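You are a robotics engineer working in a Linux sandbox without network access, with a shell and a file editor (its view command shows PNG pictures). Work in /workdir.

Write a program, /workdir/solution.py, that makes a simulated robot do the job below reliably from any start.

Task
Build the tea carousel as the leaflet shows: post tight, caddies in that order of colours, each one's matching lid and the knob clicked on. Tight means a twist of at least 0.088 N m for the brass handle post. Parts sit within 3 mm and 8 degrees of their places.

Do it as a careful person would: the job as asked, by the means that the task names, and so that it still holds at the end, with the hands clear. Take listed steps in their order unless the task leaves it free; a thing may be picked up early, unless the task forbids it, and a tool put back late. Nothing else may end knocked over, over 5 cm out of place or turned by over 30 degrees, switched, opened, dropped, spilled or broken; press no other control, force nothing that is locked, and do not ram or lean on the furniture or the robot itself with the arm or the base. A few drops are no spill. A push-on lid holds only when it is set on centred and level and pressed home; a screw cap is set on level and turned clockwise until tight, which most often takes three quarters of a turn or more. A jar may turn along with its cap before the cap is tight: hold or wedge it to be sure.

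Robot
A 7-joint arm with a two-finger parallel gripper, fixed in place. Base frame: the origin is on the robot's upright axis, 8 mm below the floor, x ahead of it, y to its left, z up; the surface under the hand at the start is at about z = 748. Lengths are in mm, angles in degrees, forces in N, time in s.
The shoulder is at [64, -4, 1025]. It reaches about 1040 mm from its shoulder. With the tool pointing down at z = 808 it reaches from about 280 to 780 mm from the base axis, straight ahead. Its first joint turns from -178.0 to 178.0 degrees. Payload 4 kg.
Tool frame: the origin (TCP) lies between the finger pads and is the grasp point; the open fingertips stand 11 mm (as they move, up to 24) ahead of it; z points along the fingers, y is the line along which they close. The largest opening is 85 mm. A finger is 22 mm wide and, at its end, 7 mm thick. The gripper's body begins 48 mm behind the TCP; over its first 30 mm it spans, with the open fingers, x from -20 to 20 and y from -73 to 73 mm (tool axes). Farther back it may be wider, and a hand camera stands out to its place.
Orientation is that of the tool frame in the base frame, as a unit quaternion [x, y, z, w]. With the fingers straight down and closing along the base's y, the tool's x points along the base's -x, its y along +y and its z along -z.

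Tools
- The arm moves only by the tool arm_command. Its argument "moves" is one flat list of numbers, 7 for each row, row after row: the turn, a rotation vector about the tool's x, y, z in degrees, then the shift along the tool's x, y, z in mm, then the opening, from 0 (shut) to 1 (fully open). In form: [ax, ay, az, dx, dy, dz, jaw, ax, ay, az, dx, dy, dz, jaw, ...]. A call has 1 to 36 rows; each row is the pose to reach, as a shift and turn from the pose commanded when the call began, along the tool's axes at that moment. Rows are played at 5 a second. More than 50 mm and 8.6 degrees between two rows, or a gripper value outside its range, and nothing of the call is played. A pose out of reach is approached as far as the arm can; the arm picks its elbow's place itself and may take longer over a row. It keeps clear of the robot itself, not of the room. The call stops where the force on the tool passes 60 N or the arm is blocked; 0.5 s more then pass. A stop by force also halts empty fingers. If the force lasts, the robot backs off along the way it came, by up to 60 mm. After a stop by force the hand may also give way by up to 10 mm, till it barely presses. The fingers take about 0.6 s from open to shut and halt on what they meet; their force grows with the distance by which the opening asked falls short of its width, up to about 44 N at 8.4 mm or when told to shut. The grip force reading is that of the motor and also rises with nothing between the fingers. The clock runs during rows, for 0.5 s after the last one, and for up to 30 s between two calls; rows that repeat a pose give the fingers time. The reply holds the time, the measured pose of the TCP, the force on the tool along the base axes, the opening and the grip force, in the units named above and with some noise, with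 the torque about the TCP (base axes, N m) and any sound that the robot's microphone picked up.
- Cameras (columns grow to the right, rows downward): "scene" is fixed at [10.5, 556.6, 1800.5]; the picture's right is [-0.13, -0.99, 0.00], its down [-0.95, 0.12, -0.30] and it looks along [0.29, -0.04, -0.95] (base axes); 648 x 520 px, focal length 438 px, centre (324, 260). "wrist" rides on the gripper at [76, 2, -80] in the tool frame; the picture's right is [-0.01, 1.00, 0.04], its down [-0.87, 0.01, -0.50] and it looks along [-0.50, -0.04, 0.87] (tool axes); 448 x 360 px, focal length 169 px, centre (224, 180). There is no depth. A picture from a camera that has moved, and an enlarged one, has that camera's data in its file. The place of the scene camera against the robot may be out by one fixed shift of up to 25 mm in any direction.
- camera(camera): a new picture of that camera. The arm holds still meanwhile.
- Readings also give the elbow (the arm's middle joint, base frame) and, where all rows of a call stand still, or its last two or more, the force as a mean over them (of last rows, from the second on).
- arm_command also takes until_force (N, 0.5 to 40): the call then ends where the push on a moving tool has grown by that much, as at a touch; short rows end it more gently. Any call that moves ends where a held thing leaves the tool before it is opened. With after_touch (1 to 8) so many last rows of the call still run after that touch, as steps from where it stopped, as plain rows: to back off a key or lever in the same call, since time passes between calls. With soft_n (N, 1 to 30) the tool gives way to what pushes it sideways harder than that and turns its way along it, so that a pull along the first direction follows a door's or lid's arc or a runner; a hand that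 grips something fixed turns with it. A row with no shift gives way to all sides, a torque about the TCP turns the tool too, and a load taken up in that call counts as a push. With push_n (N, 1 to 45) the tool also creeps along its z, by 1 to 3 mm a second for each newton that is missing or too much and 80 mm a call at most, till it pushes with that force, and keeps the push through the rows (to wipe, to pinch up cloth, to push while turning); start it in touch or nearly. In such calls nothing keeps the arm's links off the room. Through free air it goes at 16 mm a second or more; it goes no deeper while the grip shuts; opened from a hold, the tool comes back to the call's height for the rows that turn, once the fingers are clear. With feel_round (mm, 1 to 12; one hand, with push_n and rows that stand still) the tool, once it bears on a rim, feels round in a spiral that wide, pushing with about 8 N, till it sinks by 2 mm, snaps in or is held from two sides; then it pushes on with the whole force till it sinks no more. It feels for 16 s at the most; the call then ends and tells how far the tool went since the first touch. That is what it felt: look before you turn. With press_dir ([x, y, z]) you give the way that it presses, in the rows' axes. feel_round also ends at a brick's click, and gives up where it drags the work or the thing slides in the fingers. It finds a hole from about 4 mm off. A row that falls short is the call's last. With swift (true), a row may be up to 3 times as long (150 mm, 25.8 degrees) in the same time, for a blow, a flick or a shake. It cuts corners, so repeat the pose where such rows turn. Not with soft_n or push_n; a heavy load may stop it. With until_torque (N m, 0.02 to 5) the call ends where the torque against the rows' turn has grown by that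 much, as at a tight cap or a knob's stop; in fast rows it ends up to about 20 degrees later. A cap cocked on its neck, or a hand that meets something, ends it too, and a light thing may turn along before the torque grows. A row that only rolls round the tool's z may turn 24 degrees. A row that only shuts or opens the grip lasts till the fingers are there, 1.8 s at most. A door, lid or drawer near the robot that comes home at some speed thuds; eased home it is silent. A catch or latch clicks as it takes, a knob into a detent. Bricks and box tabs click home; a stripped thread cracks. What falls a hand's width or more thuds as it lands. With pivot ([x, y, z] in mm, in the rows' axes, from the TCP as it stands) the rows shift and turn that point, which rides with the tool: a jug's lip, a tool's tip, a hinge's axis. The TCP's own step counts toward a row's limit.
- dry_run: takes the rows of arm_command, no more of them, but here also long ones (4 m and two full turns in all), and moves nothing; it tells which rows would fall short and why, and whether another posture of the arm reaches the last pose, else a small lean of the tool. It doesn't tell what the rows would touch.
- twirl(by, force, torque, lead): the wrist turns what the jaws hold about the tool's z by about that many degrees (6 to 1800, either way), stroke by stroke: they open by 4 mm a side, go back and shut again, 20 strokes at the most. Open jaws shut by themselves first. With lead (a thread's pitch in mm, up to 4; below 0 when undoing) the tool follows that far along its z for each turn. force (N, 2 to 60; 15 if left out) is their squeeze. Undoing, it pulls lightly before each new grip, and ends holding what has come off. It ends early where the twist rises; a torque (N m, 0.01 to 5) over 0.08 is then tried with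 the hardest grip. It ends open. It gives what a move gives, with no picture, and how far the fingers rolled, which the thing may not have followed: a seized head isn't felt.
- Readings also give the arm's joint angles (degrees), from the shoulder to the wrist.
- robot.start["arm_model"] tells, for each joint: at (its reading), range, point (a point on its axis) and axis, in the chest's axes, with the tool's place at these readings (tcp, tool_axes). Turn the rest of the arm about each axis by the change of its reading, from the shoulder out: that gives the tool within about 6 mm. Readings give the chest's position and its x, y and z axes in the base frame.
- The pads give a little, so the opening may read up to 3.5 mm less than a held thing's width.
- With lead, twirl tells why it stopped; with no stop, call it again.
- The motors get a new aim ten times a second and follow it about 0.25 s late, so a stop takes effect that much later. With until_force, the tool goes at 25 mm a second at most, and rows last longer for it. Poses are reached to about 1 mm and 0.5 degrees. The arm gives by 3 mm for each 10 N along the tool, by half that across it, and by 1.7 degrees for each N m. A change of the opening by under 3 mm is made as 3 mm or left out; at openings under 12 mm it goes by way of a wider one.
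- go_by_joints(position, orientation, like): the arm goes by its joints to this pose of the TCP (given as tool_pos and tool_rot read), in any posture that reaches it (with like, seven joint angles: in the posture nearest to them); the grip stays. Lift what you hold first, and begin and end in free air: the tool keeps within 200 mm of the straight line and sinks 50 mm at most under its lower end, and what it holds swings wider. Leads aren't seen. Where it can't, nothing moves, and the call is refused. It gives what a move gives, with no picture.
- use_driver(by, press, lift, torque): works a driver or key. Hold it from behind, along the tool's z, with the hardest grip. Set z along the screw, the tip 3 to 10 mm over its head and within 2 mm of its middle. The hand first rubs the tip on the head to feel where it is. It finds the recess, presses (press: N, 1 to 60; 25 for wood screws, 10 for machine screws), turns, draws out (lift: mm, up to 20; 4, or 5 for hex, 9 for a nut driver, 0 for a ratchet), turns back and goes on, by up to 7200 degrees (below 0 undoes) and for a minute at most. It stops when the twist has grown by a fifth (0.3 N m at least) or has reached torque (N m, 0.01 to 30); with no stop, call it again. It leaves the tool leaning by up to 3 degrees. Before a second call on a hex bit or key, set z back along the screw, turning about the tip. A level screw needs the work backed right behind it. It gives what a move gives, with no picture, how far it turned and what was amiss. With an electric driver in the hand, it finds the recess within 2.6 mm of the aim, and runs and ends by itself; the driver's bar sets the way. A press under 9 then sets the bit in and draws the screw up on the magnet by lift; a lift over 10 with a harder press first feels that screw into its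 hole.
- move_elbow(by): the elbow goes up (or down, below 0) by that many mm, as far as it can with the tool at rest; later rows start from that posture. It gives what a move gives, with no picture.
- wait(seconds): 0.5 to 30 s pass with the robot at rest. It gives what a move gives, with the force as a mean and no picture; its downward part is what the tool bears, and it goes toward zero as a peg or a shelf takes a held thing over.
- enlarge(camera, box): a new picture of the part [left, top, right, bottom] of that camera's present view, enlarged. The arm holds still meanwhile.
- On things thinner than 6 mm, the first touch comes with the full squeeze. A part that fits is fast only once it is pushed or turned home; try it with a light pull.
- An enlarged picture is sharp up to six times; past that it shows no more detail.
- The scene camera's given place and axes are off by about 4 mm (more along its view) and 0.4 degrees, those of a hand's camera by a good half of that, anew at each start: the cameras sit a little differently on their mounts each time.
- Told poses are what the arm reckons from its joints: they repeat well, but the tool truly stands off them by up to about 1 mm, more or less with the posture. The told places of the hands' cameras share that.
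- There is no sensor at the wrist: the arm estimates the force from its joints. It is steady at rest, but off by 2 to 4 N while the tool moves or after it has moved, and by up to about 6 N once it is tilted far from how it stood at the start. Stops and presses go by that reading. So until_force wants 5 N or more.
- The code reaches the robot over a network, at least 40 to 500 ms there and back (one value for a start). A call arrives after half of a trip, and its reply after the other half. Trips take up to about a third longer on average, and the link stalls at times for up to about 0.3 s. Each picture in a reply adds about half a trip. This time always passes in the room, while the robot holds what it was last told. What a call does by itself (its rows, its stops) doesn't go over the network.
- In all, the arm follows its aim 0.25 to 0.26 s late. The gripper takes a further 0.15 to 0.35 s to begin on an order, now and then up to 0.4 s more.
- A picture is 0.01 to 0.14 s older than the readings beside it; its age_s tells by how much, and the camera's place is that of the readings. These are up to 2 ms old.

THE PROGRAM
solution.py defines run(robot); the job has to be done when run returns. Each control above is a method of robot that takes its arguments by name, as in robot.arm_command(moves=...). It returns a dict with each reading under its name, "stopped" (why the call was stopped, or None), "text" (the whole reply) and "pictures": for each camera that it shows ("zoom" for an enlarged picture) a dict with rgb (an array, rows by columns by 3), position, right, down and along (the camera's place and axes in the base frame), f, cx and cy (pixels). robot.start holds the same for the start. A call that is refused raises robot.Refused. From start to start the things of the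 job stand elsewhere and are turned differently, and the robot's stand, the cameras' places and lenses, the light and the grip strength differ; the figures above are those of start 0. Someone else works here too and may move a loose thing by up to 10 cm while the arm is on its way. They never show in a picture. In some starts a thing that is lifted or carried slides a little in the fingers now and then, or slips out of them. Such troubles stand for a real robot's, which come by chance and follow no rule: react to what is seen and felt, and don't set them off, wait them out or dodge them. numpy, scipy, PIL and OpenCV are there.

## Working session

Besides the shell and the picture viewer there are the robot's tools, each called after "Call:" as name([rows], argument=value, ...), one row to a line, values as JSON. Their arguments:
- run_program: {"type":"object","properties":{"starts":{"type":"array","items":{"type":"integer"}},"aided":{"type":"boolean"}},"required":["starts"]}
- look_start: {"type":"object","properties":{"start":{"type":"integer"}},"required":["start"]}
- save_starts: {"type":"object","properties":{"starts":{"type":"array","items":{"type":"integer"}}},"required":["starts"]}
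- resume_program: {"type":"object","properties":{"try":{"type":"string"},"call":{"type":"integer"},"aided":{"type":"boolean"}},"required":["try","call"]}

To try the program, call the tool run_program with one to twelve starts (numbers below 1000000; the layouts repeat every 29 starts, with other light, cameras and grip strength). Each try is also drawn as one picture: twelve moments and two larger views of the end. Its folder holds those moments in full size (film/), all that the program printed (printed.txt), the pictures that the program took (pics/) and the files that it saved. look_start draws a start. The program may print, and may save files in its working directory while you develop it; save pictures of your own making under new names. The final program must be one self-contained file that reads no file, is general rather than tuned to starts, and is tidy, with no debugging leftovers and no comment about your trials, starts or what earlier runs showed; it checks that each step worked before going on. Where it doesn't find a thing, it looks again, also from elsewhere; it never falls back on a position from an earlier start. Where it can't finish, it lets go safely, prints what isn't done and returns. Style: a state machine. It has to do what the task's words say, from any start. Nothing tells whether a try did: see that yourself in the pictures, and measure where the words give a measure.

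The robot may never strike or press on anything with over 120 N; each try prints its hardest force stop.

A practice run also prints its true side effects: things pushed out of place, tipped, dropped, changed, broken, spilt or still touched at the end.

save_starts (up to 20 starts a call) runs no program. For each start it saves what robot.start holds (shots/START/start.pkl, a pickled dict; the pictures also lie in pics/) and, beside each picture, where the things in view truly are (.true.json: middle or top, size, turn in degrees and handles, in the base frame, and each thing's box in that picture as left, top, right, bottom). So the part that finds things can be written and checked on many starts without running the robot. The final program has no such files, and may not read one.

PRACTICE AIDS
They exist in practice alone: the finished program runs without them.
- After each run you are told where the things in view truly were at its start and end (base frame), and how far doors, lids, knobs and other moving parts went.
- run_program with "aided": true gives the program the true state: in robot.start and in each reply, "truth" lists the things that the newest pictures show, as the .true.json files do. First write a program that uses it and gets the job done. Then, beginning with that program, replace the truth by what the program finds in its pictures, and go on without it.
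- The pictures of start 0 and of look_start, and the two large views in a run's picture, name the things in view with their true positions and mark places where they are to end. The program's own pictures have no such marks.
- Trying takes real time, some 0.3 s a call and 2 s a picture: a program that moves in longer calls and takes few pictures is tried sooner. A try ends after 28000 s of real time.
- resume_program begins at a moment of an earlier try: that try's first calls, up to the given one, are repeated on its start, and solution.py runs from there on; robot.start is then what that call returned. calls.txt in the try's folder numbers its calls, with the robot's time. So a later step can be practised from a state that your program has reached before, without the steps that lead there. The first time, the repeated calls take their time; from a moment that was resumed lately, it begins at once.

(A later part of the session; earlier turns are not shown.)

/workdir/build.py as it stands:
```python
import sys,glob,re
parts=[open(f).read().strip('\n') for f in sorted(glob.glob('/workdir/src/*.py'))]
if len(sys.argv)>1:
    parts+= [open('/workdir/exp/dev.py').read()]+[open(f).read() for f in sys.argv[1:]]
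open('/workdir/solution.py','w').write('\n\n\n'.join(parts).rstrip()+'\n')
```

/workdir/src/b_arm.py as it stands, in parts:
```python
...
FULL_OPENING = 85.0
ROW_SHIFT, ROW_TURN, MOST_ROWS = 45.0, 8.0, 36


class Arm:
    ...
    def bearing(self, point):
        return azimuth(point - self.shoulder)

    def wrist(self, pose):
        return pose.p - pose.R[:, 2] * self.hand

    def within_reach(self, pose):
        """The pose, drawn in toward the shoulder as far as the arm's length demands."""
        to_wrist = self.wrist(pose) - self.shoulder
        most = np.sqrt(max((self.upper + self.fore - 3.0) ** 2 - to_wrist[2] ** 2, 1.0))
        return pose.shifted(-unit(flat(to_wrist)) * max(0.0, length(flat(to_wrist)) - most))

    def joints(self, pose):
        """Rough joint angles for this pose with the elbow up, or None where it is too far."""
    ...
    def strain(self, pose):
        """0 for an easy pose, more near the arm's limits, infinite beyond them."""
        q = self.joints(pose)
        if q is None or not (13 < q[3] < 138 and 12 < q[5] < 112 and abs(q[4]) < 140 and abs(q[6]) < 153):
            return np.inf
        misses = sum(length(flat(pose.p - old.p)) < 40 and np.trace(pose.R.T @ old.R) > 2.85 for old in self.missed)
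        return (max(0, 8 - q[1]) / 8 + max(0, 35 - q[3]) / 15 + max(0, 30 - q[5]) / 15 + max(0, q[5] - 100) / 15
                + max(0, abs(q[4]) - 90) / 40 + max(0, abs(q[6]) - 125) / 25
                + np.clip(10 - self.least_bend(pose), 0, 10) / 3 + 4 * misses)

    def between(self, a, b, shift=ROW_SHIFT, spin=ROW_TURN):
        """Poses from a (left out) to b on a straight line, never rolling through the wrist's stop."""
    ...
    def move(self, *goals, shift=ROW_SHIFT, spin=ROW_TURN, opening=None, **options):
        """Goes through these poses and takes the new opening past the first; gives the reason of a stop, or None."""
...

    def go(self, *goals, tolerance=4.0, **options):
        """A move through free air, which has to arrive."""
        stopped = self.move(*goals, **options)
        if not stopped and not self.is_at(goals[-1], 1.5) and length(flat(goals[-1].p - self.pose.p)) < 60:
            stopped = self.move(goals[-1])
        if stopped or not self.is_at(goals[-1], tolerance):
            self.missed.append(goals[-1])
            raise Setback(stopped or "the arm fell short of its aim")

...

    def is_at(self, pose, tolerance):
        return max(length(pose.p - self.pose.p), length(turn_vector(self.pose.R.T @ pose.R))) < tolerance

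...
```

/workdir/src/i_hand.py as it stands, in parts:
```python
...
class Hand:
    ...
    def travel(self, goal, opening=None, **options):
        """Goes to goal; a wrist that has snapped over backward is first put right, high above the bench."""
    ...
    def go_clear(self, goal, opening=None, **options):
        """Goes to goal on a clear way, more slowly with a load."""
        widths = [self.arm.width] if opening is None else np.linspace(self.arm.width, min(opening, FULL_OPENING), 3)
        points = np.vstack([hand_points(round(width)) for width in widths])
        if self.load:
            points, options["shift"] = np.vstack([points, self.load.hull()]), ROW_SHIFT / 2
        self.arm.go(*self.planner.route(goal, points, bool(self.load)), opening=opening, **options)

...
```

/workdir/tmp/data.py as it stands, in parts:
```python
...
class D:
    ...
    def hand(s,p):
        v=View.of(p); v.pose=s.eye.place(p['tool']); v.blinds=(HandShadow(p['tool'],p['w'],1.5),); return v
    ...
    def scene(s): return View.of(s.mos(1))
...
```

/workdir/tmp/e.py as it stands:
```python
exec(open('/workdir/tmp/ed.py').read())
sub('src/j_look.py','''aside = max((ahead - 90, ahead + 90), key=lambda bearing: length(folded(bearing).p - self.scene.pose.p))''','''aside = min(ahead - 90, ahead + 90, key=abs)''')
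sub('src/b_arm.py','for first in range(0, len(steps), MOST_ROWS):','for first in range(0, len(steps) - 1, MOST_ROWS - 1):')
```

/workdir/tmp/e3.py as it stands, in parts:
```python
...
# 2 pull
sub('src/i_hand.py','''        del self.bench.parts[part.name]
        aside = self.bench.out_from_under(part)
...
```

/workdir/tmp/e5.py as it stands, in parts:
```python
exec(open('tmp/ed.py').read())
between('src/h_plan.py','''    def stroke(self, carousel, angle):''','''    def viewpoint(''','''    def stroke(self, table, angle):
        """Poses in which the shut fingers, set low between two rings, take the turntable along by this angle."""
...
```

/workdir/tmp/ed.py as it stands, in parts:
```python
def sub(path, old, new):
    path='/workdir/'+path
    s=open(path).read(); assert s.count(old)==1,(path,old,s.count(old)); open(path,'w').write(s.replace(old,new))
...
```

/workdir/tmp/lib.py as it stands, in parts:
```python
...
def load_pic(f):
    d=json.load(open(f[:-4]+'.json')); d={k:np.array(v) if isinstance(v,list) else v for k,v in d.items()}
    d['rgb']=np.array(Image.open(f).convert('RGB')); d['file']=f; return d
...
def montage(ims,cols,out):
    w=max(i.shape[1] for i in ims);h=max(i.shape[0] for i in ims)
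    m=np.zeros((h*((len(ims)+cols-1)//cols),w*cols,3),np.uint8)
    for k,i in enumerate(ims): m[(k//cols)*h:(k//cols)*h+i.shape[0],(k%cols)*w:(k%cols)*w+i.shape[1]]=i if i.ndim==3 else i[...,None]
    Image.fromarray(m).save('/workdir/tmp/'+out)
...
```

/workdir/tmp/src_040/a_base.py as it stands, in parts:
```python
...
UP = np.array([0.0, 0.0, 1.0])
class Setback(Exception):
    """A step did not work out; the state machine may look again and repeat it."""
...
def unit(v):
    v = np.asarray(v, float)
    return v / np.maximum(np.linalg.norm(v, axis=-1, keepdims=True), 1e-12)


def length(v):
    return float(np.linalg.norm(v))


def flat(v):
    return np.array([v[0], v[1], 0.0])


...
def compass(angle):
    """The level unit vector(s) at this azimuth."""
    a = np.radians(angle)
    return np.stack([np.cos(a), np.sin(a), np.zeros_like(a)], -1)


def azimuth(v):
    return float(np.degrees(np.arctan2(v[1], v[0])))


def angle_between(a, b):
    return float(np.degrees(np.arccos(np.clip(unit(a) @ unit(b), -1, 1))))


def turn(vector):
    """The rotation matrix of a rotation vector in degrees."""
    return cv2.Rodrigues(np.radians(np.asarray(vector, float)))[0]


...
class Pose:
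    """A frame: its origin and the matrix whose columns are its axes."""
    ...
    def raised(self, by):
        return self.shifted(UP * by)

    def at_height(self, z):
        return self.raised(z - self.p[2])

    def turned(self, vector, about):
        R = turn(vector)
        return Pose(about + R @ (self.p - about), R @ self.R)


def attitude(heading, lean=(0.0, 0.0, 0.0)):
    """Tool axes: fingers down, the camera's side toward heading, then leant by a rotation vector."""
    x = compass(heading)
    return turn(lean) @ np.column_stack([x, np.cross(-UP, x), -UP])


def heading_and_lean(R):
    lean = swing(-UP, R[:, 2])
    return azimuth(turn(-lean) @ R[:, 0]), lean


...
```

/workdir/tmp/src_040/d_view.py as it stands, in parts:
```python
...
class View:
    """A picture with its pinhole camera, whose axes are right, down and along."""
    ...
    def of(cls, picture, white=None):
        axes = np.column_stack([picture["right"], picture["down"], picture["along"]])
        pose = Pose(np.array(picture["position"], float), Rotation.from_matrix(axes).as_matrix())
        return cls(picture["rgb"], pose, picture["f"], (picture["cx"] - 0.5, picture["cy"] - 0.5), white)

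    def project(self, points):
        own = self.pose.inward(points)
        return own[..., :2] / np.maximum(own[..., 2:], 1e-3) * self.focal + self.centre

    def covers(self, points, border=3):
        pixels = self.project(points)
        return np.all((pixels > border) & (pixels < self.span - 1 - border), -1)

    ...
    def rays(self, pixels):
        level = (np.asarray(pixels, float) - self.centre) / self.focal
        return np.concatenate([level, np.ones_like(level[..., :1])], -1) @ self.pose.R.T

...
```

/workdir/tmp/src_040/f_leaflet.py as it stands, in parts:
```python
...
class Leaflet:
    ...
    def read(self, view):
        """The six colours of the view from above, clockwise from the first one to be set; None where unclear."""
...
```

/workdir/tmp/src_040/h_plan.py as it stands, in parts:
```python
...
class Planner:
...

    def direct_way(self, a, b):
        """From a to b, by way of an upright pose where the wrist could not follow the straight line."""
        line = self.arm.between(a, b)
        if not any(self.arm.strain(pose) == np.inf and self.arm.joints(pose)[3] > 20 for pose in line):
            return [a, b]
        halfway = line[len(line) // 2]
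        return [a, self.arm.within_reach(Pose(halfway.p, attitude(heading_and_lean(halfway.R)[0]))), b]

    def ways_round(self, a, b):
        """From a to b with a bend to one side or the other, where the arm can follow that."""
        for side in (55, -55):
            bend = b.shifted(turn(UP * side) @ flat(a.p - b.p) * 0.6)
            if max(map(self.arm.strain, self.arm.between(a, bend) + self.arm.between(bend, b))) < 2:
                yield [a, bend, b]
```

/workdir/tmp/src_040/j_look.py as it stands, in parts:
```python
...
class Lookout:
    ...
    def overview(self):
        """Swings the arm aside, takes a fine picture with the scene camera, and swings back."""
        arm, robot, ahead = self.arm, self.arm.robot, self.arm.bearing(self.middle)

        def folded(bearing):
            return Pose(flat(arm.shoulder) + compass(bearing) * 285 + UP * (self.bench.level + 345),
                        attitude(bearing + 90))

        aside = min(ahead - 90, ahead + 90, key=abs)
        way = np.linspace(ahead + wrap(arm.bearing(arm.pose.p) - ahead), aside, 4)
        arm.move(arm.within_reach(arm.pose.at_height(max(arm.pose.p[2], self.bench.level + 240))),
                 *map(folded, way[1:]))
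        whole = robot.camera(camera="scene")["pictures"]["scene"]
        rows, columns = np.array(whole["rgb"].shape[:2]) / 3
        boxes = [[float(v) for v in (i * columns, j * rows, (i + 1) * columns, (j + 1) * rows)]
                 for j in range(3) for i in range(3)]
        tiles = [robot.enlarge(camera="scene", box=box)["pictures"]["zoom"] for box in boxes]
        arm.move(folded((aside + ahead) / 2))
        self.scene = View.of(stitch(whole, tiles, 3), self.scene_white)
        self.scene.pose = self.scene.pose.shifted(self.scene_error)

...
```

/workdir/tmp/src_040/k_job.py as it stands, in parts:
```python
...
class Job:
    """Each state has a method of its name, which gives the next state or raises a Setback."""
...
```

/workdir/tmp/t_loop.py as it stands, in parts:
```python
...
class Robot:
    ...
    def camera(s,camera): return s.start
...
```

View /workdir/tmp/a.png

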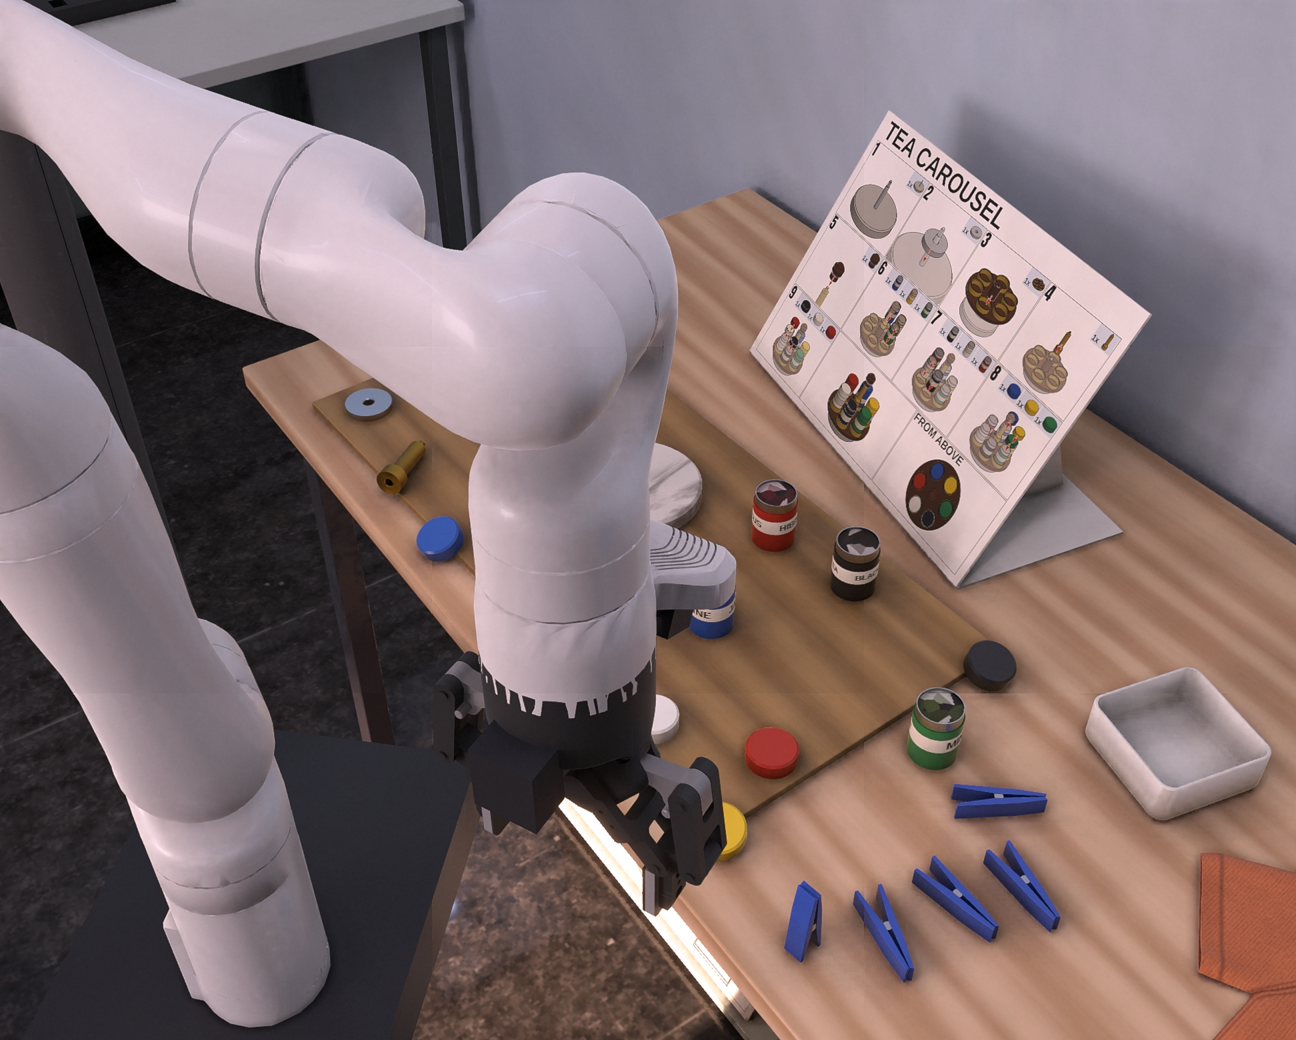

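```bash
cd /workdir && export OMP_NUM_THREADS=1 && cat > tmp/o3.py <<'E'
exec(open('/workdir/tmp/lib.py').read())
rows=[]
for f in glob.glob('/workdir/shots/*/pics/000_scene.json')+glob.glob('/workdir/runs/0[234]*/pics/000_scene.json'):
    d=json.load(open(f)); p=np.array(d['position']); a=np.array(d['along']); mid=p+a*(748-p[2])/a[2]; S=np.array([60,0,1025.]); ahead=azimuth(mid-S)
    own=turn(-UP*ahead)@(p-S)
    def shadow(b):
        pts=np.array([flat(S)+compass(b)*r+UP*z for r,z in ((0,1440),(285,1400),(285,1250),(285,1090))])
        g=p+(pts-p)*((748-p[2])/(pts[:,2]-p[2]))[:,None]
        ang=min(angle_between(q-p,mid-p) for q in pts)
        return round(ang)
    rows.append((round(own[1]),f.split('/')[3],round(ahead),own.round().tolist(),round(length(flat(mid-S))),round(angle_between(a,-UP)),[shadow(ahead+x) for x in (-130,-90,90,130)]))
rows.sort()
seen=set()
for i,r in enumerate(rows):
    if i<22 or i>len(rows)-12 or i%12==0: print(r)
print(len(rows),min(r[2] for r in rows),max(r[2] for r in rows))
E
python3 tmp/o3.py
cat > exp/stuck.py <<'E'
def run(robot):
    robot.start["pictures"]=robot.camera(camera="scene")["pictures"]; J=Job(robot); arm=J.arm; arm.jaw=0
    def show(w): print(w,arm.pose.p.round().tolist(),np.round(arm.reading['joint angles']).tolist(),arm.reading['stopped'],[l for l in arm.reading['text'].splitlines() if 'reach' in l],arm.reading['t'],arm.width)
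    call=arm.call
    def c(control,**k): r=call(control,**k); show(control); return r
    arm.call=c
    out = compass(arm.bearing(arm.pose.p))
    high=Pose(flat(arm.shoulder) + out * 520 + UP * (748 + 330),attitude(azimuth(out), np.cross(out, UP) * 35))
    J.hand.go_clear(high, tolerance=100.0)
    def fk(angles):
        pose = arm.first_pose
        for (point, axis, first), angle in zip(arm.hinges[::-1], angles[::-1]): pose = pose.turned(axis * (angle - first), point)
        return pose
    def gj(angles):
        pose=fk(angles)
        try: arm.call("go_by_joints", position=pose.p.tolist(), like=angles.tolist(),orientation=Rotation.from_matrix(pose.R).as_quat().tolist()); return True
        except robot.Refused as e: print('refused',angles.round(),e)
    a,b=arm.angles,arm.joints(arm.pose)
    gj(a+(b-a)*.45)
    if not gj(b):
        if gj(a+(b-a)*.88): gj(b)
    if arm.bend<0:
        arm.move(*[fk(q) for q in np.linspace(arm.angles,b,5)[1:]])
E
python3 build.py exp/stuck.py
```

```text
(-534, '040_start79', 69, [-326.0, -534.0, 652.0], 570, 48, [25, 6, 30, 31])
(-534, '041_start79', 69, [-326.0, -534.0, 652.0], 570, 48, [25, 6, 30, 31])
(-386, '358', 69, [69.0, -386.0, 568.0], 552, 36, [53, 37, 42, 52])
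(-288, '383', 62, [-119.0, -288.0, 316.0], 657, 54, [64, 15, 51, 65])
(-265, '040_start160', 70, [297.0, -265.0, 756.0], 573, 20, [50, 41, 41, 48])
(-233, '5', 61, [258.0, -233.0, 704.0], 535, 20, [51, 41, 41, 49])
(-222, '038_start16', 58, [325.0, -222.0, 746.0], 464, 14, [46, 37, 37, 44])
(-209, '298', 53, [277.0, -209.0, 720.0], 618, 22, [55, 45, 45, 53])
(-208, '036_start94', 75, [189.0, -208.0, 705.0], 473, 20, [48, 37, 39, 47])
(-181, '037_start124', 51, [287.0, -181.0, 727.0], 640, 22, [56, 46, 46, 54])
(-141, '021_start30', 16, [246.0, -141.0, 772.0], 513, 16, [47, 38, 38, 47])
(-141, '352', 39, [257.0, -141.0, 752.0], 479, 14, [47, 38, 38, 46])
(-138, '299', 59, [357.0, -138.0, 779.0], 548, 13, [49, 41, 40, 48])
(-130, '026_start63', 57, [174.0, -130.0, 701.0], 536, 21, [51, 41, 42, 51])
(-114, '387', 62, [399.0, -114.0, 770.0], 593, 12, [52, 44, 43, 50])
(-111, '021_start13', 12, [276.0, -111.0, 725.0], 508, 14, [50, 41, 41, 49])
(-111, '13', 12, [276.0, -111.0, 725.0], 508, 14, [50, 41, 41, 49])
(-110, '320', 27, [181.0, -110.0, 773.0], 439, 15, [41, 34, 35, 41])
(-110, '361', 26, [65.0, -110.0, 1052.0], 421, 16, [21, 21, 21, 21])
(-109, '377', 65, [221.0, -109.0, 769.0], 573, 19, [50, 41, 41, 50])
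(-107, '324', 65, [270.0, -107.0, 745.0], 505, 14, [48, 40, 40, 48])
(-88, '026_start73', 66, [375.0, -88.0, 808.0], 567, 11, [48, 41, 40, 48])
(-55, '026_start58', 64, [100.0, -55.0, 1103.0], 603, 20, [28, 28, 28, 28])
(19, '040_start75', 75, [327.0, 19.0, 775.0], 477, 8, [45, 38, 38, 46])
(82, '039_start49', 29, [347.0, 82.0, 756.0], 556, 12, [50, 42, 42, 51])
(109, '290', 57, [311.0, 109.0, 800.0], 506, 12, [45, 38, 38, 46])
(151, '10', 68, [475.0, 151.0, 779.0], 474, 8, [43, 37, 38, 44])
(189, '040_start81', 74, [380.0, 189.0, 783.0], 459, 11, [43, 36, 36, 44])
(226, '8', 55, [422.0, 226.0, 754.0], 625, 16, [51, 44, 45, 53])
(271, '038_start24', 63, [526.0, 271.0, 771.0], 522, 15, [43, 38, 39, 46])
(294, '9', 65, [417.0, 294.0, 786.0], 516, 16, [44, 37, 38, 46])
(344, '348', 61, [456.0, 344.0, 765.0], 581, 19, [46, 40, 41, 49])
(378, '291', 23, [138.0, 378.0, 1074.0], 496, 21, [28, 27, 24, 28])
(379, '021_start35', 62, [420.0, 379.0, 1066.0], 587, 17, [37, 31, 31, 38])
(396, '303', 18, [414.0, 396.0, 718.0], 428, 22, [40, 34, 35, 43])
(406, '036_start96', 68, [333.0, 406.0, 1099.0], 643, 20, [38, 32, 31, 38])
(426, '039_start48', 51, [198.0, 426.0, 1044.0], 440, 20, [29, 26, 23, 29])
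(436, '026_start62', 34, [362.0, 436.0, 1078.0], 491, 19, [33, 28, 26, 33])
(479, '040_start26', 69, [320.0, 479.0, 1095.0], 617, 22, [36, 31, 30, 36])
(499, '026_start61', 66, [458.0, 499.0, 1025.0], 617, 22, [38, 32, 33, 39])
(577, '2', 68, [741.0, 577.0, 513.0], 526, 38, [39, 34, 42, 46])
(636, '037_start117', 20, [116.0, 636.0, 507.0], 556, 45, [47, 39, 35, 50])
(737, '386', 67, [389.0, 737.0, 470.0], 561, 45, [44, 37, 42, 51])
152 12 77
```

Call:
resume_program(try="040_start28", call=123)

```text
start 28: the program ran to its end; ended at 334 s after 7 calls; force stops 0; side effects: tea post is still touched; picture: runs/049_start28/film.png
truly, at the start (base frame, mm): marble carousel foot middle [200.0, 526.0, 790.0], turned -58.0 degrees; steel bearing middle [-129.0, 668.0, 752.0], turned -144.0 degrees; wooden turntable middle [44.0, 709.0, 770.0], turned 82.0 degrees; green tea caddy middle [305.0, 195.0, 773.0], turned 136.0 degrees; yellow tea caddy middle [259.0, 273.0, 778.0], turned 15.0 degrees; red tea caddy middle [351.0, 588.0, 778.0], turned 130.0 degrees; blue tea caddy middle [526.0, 429.0, 778.0], turned -119.0 degrees; white tea caddy middle [375.0, 422.0, 778.0], turned -67.0 degrees; black tea caddy middle [399.0, 510.0, 778.0], turned 79.0 degrees; brass handle post middle [5.0, 521.0, 760.0], turned -49.0 degrees; wooden knob middle [278.0, 636.0, 764.0], turned 0.0 degrees; green caddy lid middle [254.0, 401.0, 756.0], turned -154.0 degrees; yellow caddy lid middle [540.0, 323.0, 747.0], turned -110.0 degrees; red caddy lid middle [440.0, 468.0, 756.0], turned 129.0 degrees; blue caddy lid middle [135.0, 383.0, 756.0], turned -111.0 degrees; white caddy lid middle [423.0, 183.0, 747.0], turned -17.0 degrees
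truly, at the end (base frame, mm): wooden turntable middle [198.0, 525.0, 797.0], turned 8.0 degrees; green tea caddy middle [305.0, 195.0, 773.0], turned 136.0 degrees; yellow tea caddy middle [259.0, 273.0, 778.0], turned 15.0 degrees; red tea caddy middle [351.0, 588.0, 778.0], turned 130.0 degrees; blue tea caddy middle [526.0, 429.0, 778.0], turned -119.0 degrees; white tea caddy middle [375.0, 422.0, 778.0], turned -67.0 degrees; black tea caddy middle [399.0, 510.0, 778.0], turned 79.0 degrees; brass handle post middle [-71.0, 520.0, 1068.0], turned -61.0 degrees; wooden knob middle [278.0, 636.0, 764.0], turned 0.0 degrees; green caddy lid middle [254.0, 401.0, 756.0], turned -154.0 degrees; yellow caddy lid middle [540.0, 323.0, 747.0], turned -110.0 degrees; red caddy lid middle [440.0, 468.0, 756.0], turned 129.0 degrees; blue caddy lid middle [135.0, 383.0, 756.0], turned -111.0 degrees; white caddy lid middle [423.0, 183.0, 747.0], turned -17.0 degrees; black caddy lid middle [187.0, 358.0, 756.0], turned 93.0 degrees; tea carousel board middle [198.0, 528.0, 744.0], turned -42.0 degrees
arm_command [-66.0, 505.0, 1078.0] [50.0, 50.0, -108.0, 103.0, -103.0, -76.0, 121.0] None [] 324.6 21.3
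go_by_joints [-226.0, 621.0, 1134.0] [75.0, 29.0, -57.0, 103.0, -56.0, -25.0, 64.0] None [] 328.8 21.3
refused [104.   7.   0. 104.  -1.  34.   1.] it found no way there; nothing moved
refused [ 97.  12. -13. 104. -13.  21.  15.] it found no way there; nothing moved
arm_command [-67.0, 504.0, 1079.0] [45.0, 33.0, -91.0, 103.0, -120.0, -54.0, 131.0] None [] 333.8 21.3
```

```bash
cd /workdir && tmp/calls 041_start79 79 88 330; grep -h "out of reach" runs/03[679]*/log.txt runs/041*/log.txt | sed -e 's/.* p \(\[[^]]*\]\).* q \(\[[^]]*\]\)/\1 \2/' -e 's/out of reach, approached as far as the arm can//' | cut -c1-200 | head -50
```

```text
79 m10} t 260.1 p [575.0,359.7,880.3] F [0.45,0.49,-0.37] Mz 0.17 w 85.2 0.0 q [26,54,-21,56,18,74,64] 
81 m17} t 276.5 p [590.7,387.1,855.5] F [-0.77,1.17,-0.5] Mz 0.13 w 85.2 0.1 q [35,58,-2,48,2,74,-16] 
83 m23} t 281.5 p [-0.8,231.0,873.6] F [-1.2,2.0,-0.2] Mz 0.06 w 85.2 0.0 q [73,11,-36,136,12,36,-16] ["out of reach,approached as far as the arm can: row 16 (row 16: the arm would meet the robots body; short by 34.0 mm and 4.0 degrees)"]
84 m8} t 282.3 p [-0.6,231.7,873.4] F [-1.3,2.1,-0.2] Mz 0.05 w 85.2 0.1 q [73,11,-36,136,12,35,-16] ["out of reach,approached as far as the arm can: row 1 (row 1: the arm would meet the robots body; short by 15.0 mm and 2.0 degrees)"]
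85 m4} t 283.7 p [-0.5,231.7,873.4] F [-1.26,2.07,-0.17] Mz 0.05 w 85.2 0.1 q [73,11,-36,136,12,35,-16] 
86 m3} t 284.9 p [-0.5,231.7,873.4] F [-1.26,2.05,-0.16] Mz 0.04 w 85.2 0.0 q [73,11,-36,136,12,35,-16] 
87 m6} t 286.8 p [-0.9,231.5,896.1] F [-0.31,0.77,-1.28] Mz -0.2 w 85.2 0.0 q [70,7,-38,134,7,41,-11] 
88 m7} t 288.9 p [-0.5,231.7,1051.0] F [-1.28,1.17,-0.51] Mz -0.03 w 85.2 0.0 q [66,-10,-31,113,-5,76,6] 
[-32.0, 288.2, 1013.4] [90, -6, -15, 120, -4, 55, -108] [": row 4 (row 4: the arm would meet the robot's body; short by 3.0 mm and 1.0 degrees)"]
[-31.4, 288.4, 1013.3] [89, -6, -14, 120, -4, 55, -108] [": row 1 (row 1: the arm would meet the robot's body; short by 12.0 mm and 2.0 degrees)"]
[-31.3, 288.4, 1014.6] [89, -6, -14, 119, -4, 56, -108] [": row 1 (row 1: the arm would meet the robot's body; short by 3.0 mm and 0.0 degrees)"]
[-30.5, 288.5, 1013.3] [85, -6, -18, 120, -5, 55, -107] [": row 4 (row 4: the arm would meet the robot's body; short by 5.0 mm and 1.0 degrees)"]
[-29.7, 288.8, 1013.1] [85, -6, -18, 120, -5, 55, -107] [": row 1 (row 1: the arm would meet the robot's body; short by 12.0 mm and 2.0 degrees)"]
[-29.7, 288.5, 1016.9] [89, -7, -14, 120, -5, 56, -107] [": row 2 (row 2: the arm would meet the robot's body; short by 13.0 mm and 0.0 degrees)"]
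[-40.8, 310.0, 1016.2] [172, -9, 55, 118, 13, 56, 98] [": row 3 (row 3: the arm would meet the robot's body; short by 40.0 mm and 7.0 degrees)"]
[-41.4, 309.0, 1016.2] [172, -9, 55, 118, 13, 56, 98] [": row 1 (row 1: the arm would meet the robot's body; short by 13.0 mm and 2.0 degrees)"]
[-40.7, 308.4, 1024.7] [172, -10, 54, 117, 14, 58, 97] [": row 2 (row 2: the arm would meet the robot's body; short by 9.0 mm and 0.0 degrees)"]
[-37.4, 328.1, 1015.7] [168, -5, 57, 116, 7, 55, 106] [": row 3 (row 3: the arm would meet the robot's body; short by 40.0 mm and 1.0 degrees)"]
[-37.6, 328.0, 1015.8] [168, -5, 57, 116, 8, 55, 106] [": row 1 (row 1: the arm would meet the robot's body; short by 17.0 mm and 0.0 degrees)"]
[22.7, 383.6, 1033.5] [143, 4, 51, 108, -4, 58, 124] [": row 4 (row 4: the arm would meet the robot's body; short by 22.0 mm and 1.0 degrees)"]
[-29.7, 288.5, 1012.8] [89, -6, -15, 120, -4, 55, -108] [": row 4 (row 4: the arm would meet the robot's body; short by 5.0 mm and 1.0 degrees)"]
[-29.6, 288.5, 1012.8] [88, -6, -15, 120, -4, 55, -108] [": row 1 (row 1: the arm would meet the robot's body; short by 12.0 mm and 2.0 degrees)"]
[-29.8, 288.4, 1014.0] [88, -6, -15, 120, -4, 55, -108] [": row 1 (row 1: the arm would meet the robot's body; short by 4.0 mm and 0.0 degrees)"]
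[-28.0, 288.8, 1012.7] [89, -6, -15, 120, -4, 55, -108] [": row 4 (row 4: the arm would meet the robot's body; short by 6.0 mm and 1.0 degrees)"]
[-27.8, 289.3, 1013.0] [88, -6, -15, 120, -4, 55, -108] [": row 1 (row 1: the arm would meet the robot's body; short by 13.0 mm and 2.0 degrees)"]
[-28.6, 288.7, 1015.2] [89, -6, -15, 120, -4, 55, -108] [": row 2 (row 2: the arm would meet the robot's body; short by 14.0 mm and 0.0 degrees)"]
[-40.4, 309.6, 1015.8] [173, -9, 56, 118, 13, 56, 98] [": row 3 (row 3: the arm would meet the robot's body; short by 40.0 mm and 7.0 degrees)"]
[-40.3, 309.7, 1015.9] [173, -9, 56, 118, 13, 56, 98] [": row 1 (row 1: the arm would meet the robot's body; short by 14.0 mm and 2.0 degrees)"]
[-38.1, 307.5, 1033.3] [168, -10, 51, 116, 13, 60, 98] [": row 3 (row 3: the arm would meet the robot's body; short by 10.0 mm and 0.0 degrees)"]
[-33.9, 335.9, 1020.6] [164, -3, 56, 114, 5, 56, 109] [": row 3 (row 3: the arm would meet the robot's body; short by 30.0 mm and 1.0 degrees)"]
[-33.8, 336.0, 1020.7] [164, -3, 56, 114, 5, 56, 109] [": row 1 (row 1: the arm would meet the robot's body; short by 16.0 mm and 0.0 degrees)"]
[57.0, 424.6, 1028.9] [122, 10, 38, 102, -8, 59, 129] [": row 5 (row 5: the arm would meet the robot's body; short by 16.0 mm and 1.0 degrees)"]
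[57.0, 424.6, 1028.9] [122, 10, 38, 102, -8, 59, 129] [": row 1 (row 1: the arm would meet the robot's body; short by 17.0 mm and 1.0 degrees)"]
[72.8, 434.8, 1053.8] [120, 10, 38, 97, -8, 64, 130] [": row 3 (row 3: the arm would meet the robot's body; short by 42.0 mm and 3.0 degrees)"]
[73.2, 435.5, 1054.1] [119, 10, 38, 97, -8, 64, 130] [": row 1 (row 1: the arm would meet the robot's body; short by 16.0 mm and 1.0 degrees)"]
[75.1, 432.3, 1073.1] [119, 9, 38, 94, -7, 67, 129] [": row 3 (row 3: the arm would meet the robot's body; short by 9.0 mm and 0.0 degrees)"]
[-0.8, 231.0, 873.6] [73, 11, -36, 136, 12, 36, -16] [": row 16 (row 16: the arm would meet the robot's body; short by 34.0 mm and 4.0 degrees)"]
[-0.6, 231.7, 873.4] [73, 11, -36, 136, 12, 35, -16] [": row 1 (row 1: the arm would meet the robot's body; short by 15.0 mm and 2.0 degrees)"]
```

```bash
cd /workdir && grep -c "robot's body" runs/*/log.txt | grep -v ':0'; cat runs/036_start102/pics/000_scene.json | tr -d ' \n'; echo; grep -n -B3 -m2 "robot's body" runs/036_start102/log.txt | cut -c1-260; grep -h "robot's body" runs/0[12]*/log.txt | sed -e 's/.* p \(\[[^]]*\]\).* q \(\[[^]]*\]\)/\1 \2/' -e 's/out of reach, approached as far as the arm can//' | cut -c1-150 | head -20
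```

```text
runs/013_start5/log.txt:1
runs/015_start1/log.txt:1
runs/015_start6/log.txt:2
runs/016_start5/log.txt:2
runs/019_start5/log.txt:2
runs/036_start102/log.txt:28
runs/041_start79/log.txt:2
{"position":[61.9,304.2,1842.6],"right":[0.7403,-0.6723,0.0],"down":[-0.6438,-0.7089,-0.2881],"along":[0.1937,0.2133,-0.9576],"f":679.7,"cx":324.0,"cy":260.0,"age_s":0.061}
324-237 enlarge {'camera': 'wrist', 'box': [151.15, 101.21, 311.62, 230.17]}
325-238 arm_c {'moves': 9} t 775.6 p [52.2, 309.0, 1013.1] F [1.83, 0.3, -0.01] M [0.05, 0.26, 0.17] w 85.3 0.0 q [78, -6, -10, 119, -4, 54, -109] 
326-239 enlarge {'camera': 'wrist', 'box': [150.09, 101.33, 310.05, 229.88]}
327:240 arm_c {'moves': 9} t 778.0 p [-32.0, 288.2, 1013.4] F [2.2, 1.0, 0.1] M [-0.03, 0.34, 0.07] w 85.3 0.0 q [90, -6, -15, 120, -4, 55, -108] ["out of reach, approached as far as the arm can: row 4 (row 4: the arm would meet the robot's body; short by 3.0 
328:241 arm_c {'moves': 5} t 779.0 p [-31.4, 288.4, 1013.3] F [2.5, 1.2, 0.1] M [-0.04, 0.39, 0.06] w 85.3 0.0 q [89, -6, -14, 120, -4, 55, -108] ["out of reach, approached as far as the arm can: row 1 (row 1: the arm would meet the robot's body; short by 12.0
[-29.3, 258.4, 1100.6] [13, 14, -111, 100, 14, 86, 73] [": row 11 (row 11: the arm would meet the robot's body; short by 31.0 mm and 6.0 degrees)"]
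[-36.3, 265.2, 1103.8] [165, -8, 48, 101, 6, 85, 82] [": row 2 (row 2: the arm would meet the robot's body; short by 13.0 mm and 3.0 degrees)"]
[-30.2, 249.9, 878.0] [64, 19, -56, 131, 25, 40, -24] [": row 3 (row 3: the arm would meet the robot's body; short by 22.0 mm and 3.0 degrees)"]
[-30.2, 250.2, 877.9] [64, 19, -56, 131, 25, 41, -24] [": row 1 (row 1: the arm would meet the robot's body; short by 9.0 mm and 1.0 degrees)"]
[-45.3, 257.0, 1092.9] [18, 13, -108, 101, 13, 84, 74] [": row 12 (row 12: the arm would meet the robot's body; short by 16.0 mm and 3.0 degrees)"]
[-48.2, 259.8, 1095.3] [37, 29, -111, 100, 27, 91, 52] [": row 27 (row 27: the arm would meet the robot's body; short by 37.0 mm and 7.0 degrees)"]
[-44.2, 257.2, 1094.6] [32, 25, -111, 101, 24, 89, 57] [": row 34 (row 34: the arm would meet the robot's body; short by 5.0 mm and 1.0 degrees)"]
[-44.3, 257.7, 1095.0] [33, 27, -111, 100, 25, 90, 55] [": row 15 (row 15: the arm would meet the robot's body; short by 11.0 mm and 2.0 degrees)"]
```

```bash
cd /workdir && export OMP_NUM_THREADS=1 && cat > tmp/o4.py <<'E'
exec(open('/workdir/tmp/lib.py').read())
ims=[]
for f in ('runs/041_start79/pics/004_scene.png','shots/383/pics/000_scene.png','shots/358/pics/000_scene.png','shots/386/pics/000_scene.png','runs/040_start28/pics/004_scene.png','runs/037_start117/pics/004_scene.png'):
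    p=load_pic(f); v=View.of(p); im=p['rgb'].copy(); im=(255*(im/255.)**.6).astype('u1')
    for z in range(300,1700,50):
        u=v.project(np.array([-130,305,z])).astype(int); cv2.circle(im,(int(u[0]),int(u[1])),2,(255,0,255),-1)
    cv2.putText(im,f.split('/')[1],(5,15),0,.5,(0,255,0)); ims.append(im)
montage(ims,3,'a.png')
E
python3 tmp/o4.py
```

```text
(no output)
```

View /workdir/tmp/a.png

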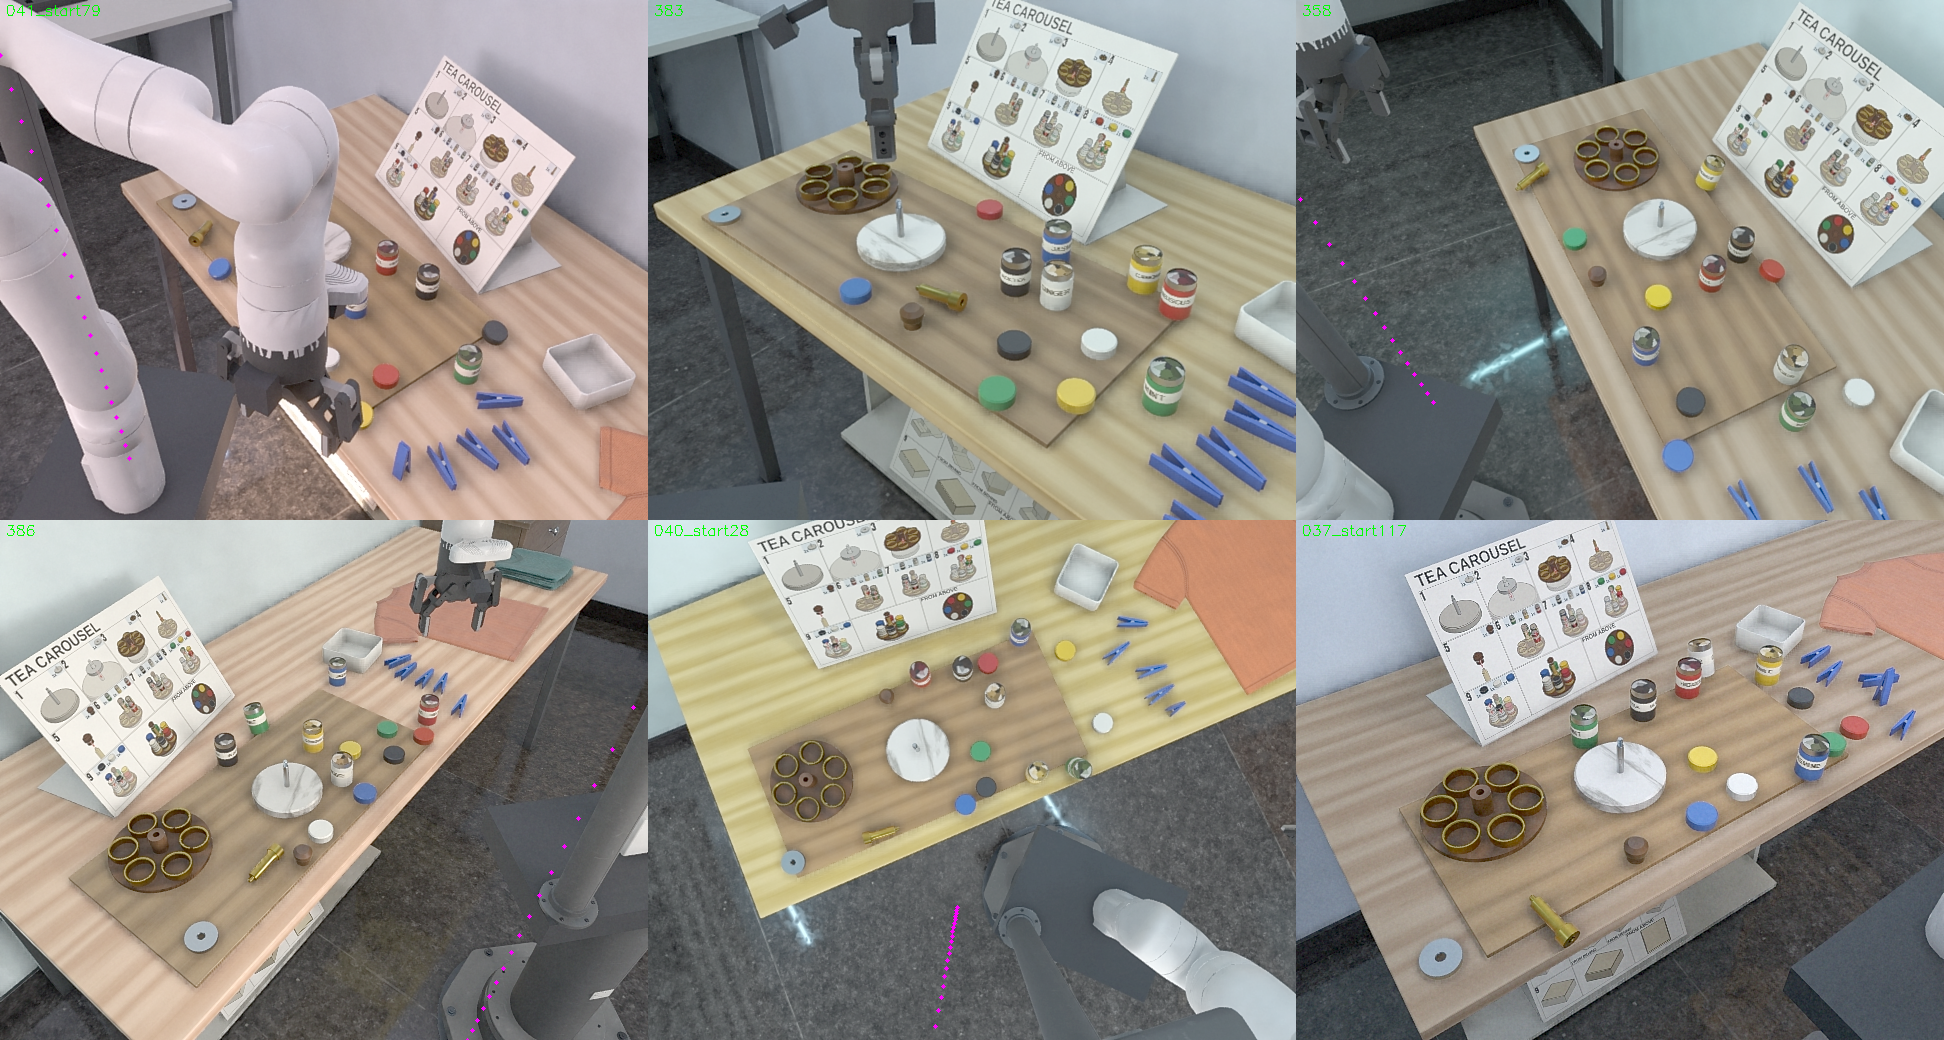

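```bash
cd /workdir && export OMP_NUM_THREADS=1 && cat > tmp/o5.py <<'E'
exec(open('/workdir/tmp/lib.py').read())
A=np.zeros((3,3));b=np.zeros(3);R=[]
for f,u in (('shots/358/pics/000_scene.png',(58,379)),('shots/386/pics/000_scene.png',(568,375)),('runs/040_start28/pics/004_scene.png',(371,406))):
    v=View.of(load_pic(f)); d=unit(v.rays(np.array(u,float))); M=np.eye(3)-np.outer(d,d); A+=M; b+=M@v.pose.p; R.append((M,v.pose.p))
x=np.linalg.solve(A,b); print(x,[length(M@(x-p)) for M,p in R])
ims=[]
for f in sorted(glob.glob('runs/0[234]*/pics/00[34]_scene.png'))+['shots/358/pics/000_scene.png','shots/386/pics/000_scene.png']:
    p=load_pic(f); v=View.of(p)
    if not v.covers(x+UP*80): continue
    im=(255*(p['rgb']/255.)**.6).astype('u1')
    for z in range(0,700,150):
        for u in v.project(x+UP*z+compass(np.arange(0,360,15.))*30).astype(int): cv2.circle(im,(int(u[0]),int(u[1])),1,(255,0,255),-1)
    c=np.clip(v.project(x+UP*100).astype(int),130,v.span-130); im=np.ascontiguousarray(im[c[1]-130:c[1]+130,c[0]-130:c[0]+130])
    cv2.putText(im,f.split('/')[1],(5,15),0,.5,(0,255,0)); ims.append(im)
print(len(ims)); montage(ims[::-max(1,len(ims)//18)][:18],6,'a.png')
E
python3 tmp/o5.py
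```

```text
[-52.47890748 177.15921251 753.0992703 ] [13.310015224351108, 1.2999047713573113, 14.599738407397341]
53
```

View /workdir/tmp/a.png

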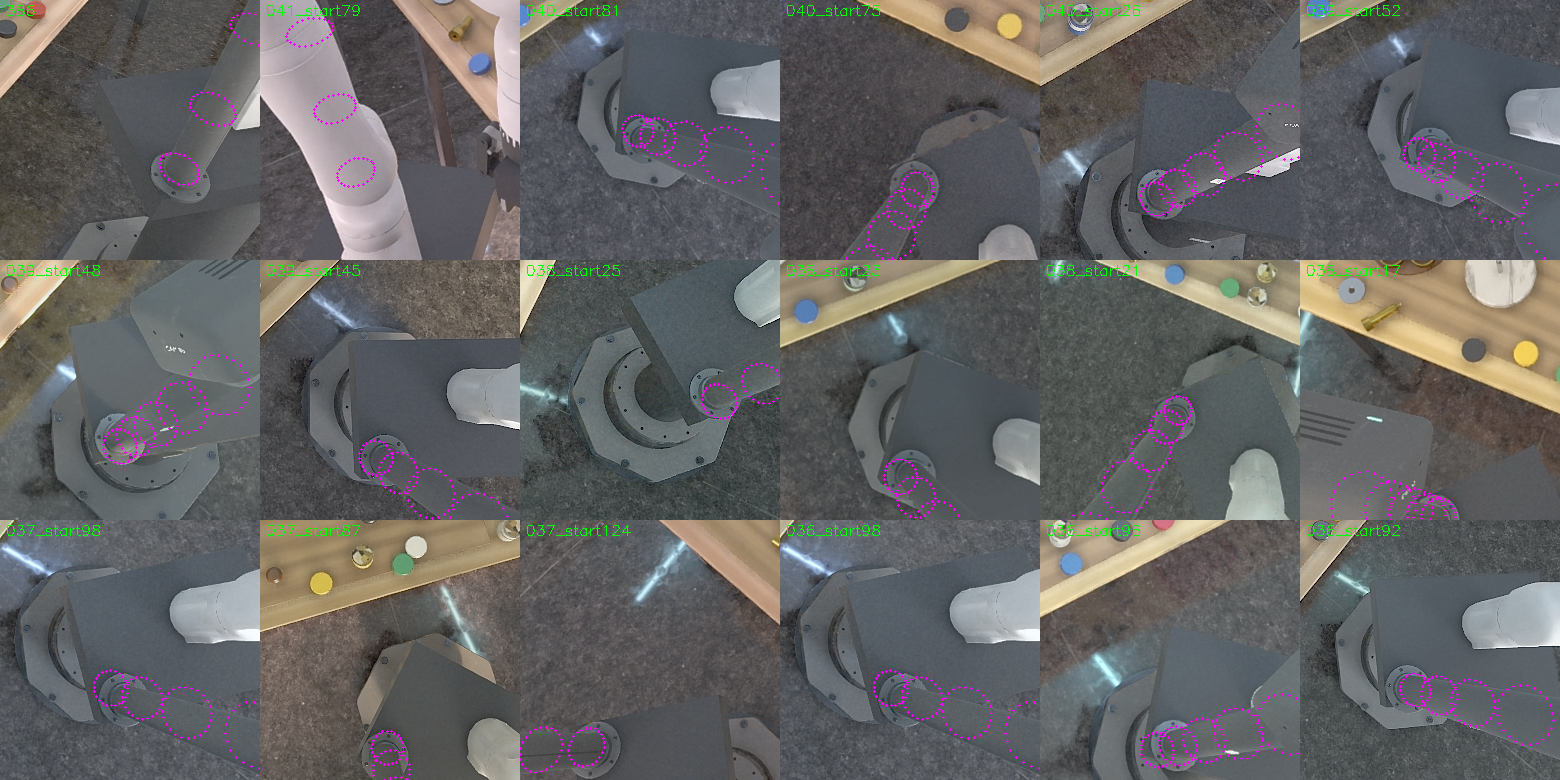

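```bash
cd /workdir && export OMP_NUM_THREADS=1 && cat > tmp/e1.py <<'E'
exec(open('/workdir/tmp/ed.py').read())
A='src/b_arm.py'
sub(A,'''ROW_SHIFT, ROW_TURN, MOST_ROWS = 45.0, 8.0, 36
''','''ROW_SHIFT, ROW_TURN, MOST_ROWS = 45.0, 8.0, 36
MAST = np.array([-55.0, 180.0, 0.0])  # the robot's own camera mast
''')
sub(A,'''            return np.inf
        misses =''','''            return np.inf
        if q[0] > 128 or min(length(flat(point) - MAST) for point in (pose.p, self.wrist(pose))) < 145:
            return np.inf
        misses =''')
sub(A,'''                + max(0, abs(q[4]) - 90) / 40 + max(0, abs(q[6]) - 125) / 25
''','''                + max(0, abs(q[4]) - 90) / 40 + max(0, abs(q[6]) - 125) / 25 + max(0, q[0] - 104) / 8
''')
between(A,'    def go(self, *goals','    def is_at(','''    def go(self, *goals, strict=True, **options):
        """A move through free air; if strict, it has to arrive."""
        stopped = self.move(*goals, **options)
        if not stopped and not self.is_at(goals[-1], 1.5) and length(flat(goals[-1].p - self.pose.p)) < 60:
            stopped = self.move(goals[-1])
        if stopped:
            raise Setback(stopped)
        if not self.is_at(goals[-1], 4.0):
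            self.missed.append(goals[-1])
            if strict:
                raise Setback("the arm fell short of its aim")

    def regain_posture(self):
        """Bends a wrist that has snapped over backward forward again; the hand swings out and up on the way."""
        back, usual = self.pose, self.joints(self.pose)
        for angles in np.linspace(self.angles, [*usual[:5], -22.0, usual[6]], 4)[1:]:
            pose = self.first_pose
            for (point, axis, first), angle in zip(self.hinges[::-1], angles[::-1]):
                pose = pose.turned(axis * (angle - first), point)
            self.call("go_by_joints", position=pose.p.tolist(), like=angles.tolist(),
                      orientation=Rotation.from_matrix(pose.R).as_quat().tolist())
        self.go(back)

''')
sub('src/i_hand.py','tolerance=100.0','strict=False')
L='src/j_look.py'
sub(L,'tolerance=100.0','strict=False')
between(L,'        aside = min(ahead - 90','        whole = robot','''        def hindrance(bearing):
            eye, tool = self.scene.pose.p, folded(bearing).p
            joints = [tool, tool + UP * arm.hand / 2, tool + UP * arm.hand]
            off_bench = min(angle_between(joint - eye, self.middle - eye) for joint in joints)
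            return (ahead - bearing) / 20 - min(off_bench, 30)

        aside = min(ahead - np.array([90, 125, 160]), key=hindrance)
        there, back = np.linspace(arm.bearing(arm.pose.p), aside, 5)[2:], np.linspace(aside, ahead - 45, 3)[1:]
        arm.move(arm.within_reach(arm.pose.at_height(max(arm.pose.p[2], self.bench.level + 240))), *map(folded, there))
''')
sub(L,'''        arm.move(folded((aside + ahead) / 2))
''','''        arm.move(*map(folded, back))
''')
between('src/h_plan.py','    def direct_way(','    def ways_round(','''    def direct_way(self, a, b):
        """From a to b; by way of an upright pose at arm's length where the arm could not follow the straight line."""
        arm, line = self.arm, self.arm.between(a, b)
        if not any(arm.strain(pose) == np.inf and arm.joints(pose)[3] > 20 for pose in line):
            return [a, b]
        halfway = line[len(line) // 2]
        out = flat(halfway.p - arm.shoulder)
        place = halfway.p + unit(out) * max(0.0, 380 - length(out))
        return [a, arm.within_reach(Pose(place, attitude(heading_and_lean(halfway.R)[0]))), b]

''')
E
python3 tmp/e1.py && cat > exp/stuck.py <<'E'
def run(robot):
    robot.start["pictures"]=robot.camera(camera="scene")["pictures"]; J=Job(robot); arm=J.arm; arm.jaw=0
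    def show(w): print(w,arm.pose.p.round().tolist(),np.round(arm.reading['joint angles']).tolist(),arm.reading['stopped'],[l for l in arm.reading['text'].splitlines() if 'reach' in l],arm.reading['t'],arm.width)
    call=arm.call
    def c(control,**k): r=call(control,**k); show(control); return r
    arm.call=c
    show('start')
    J.hand.travel(arm.pose.raised(-20))
E
python3 build.py exp/stuck.py; grep -n tolerance= src/*.py
```

```text
(no output)
```

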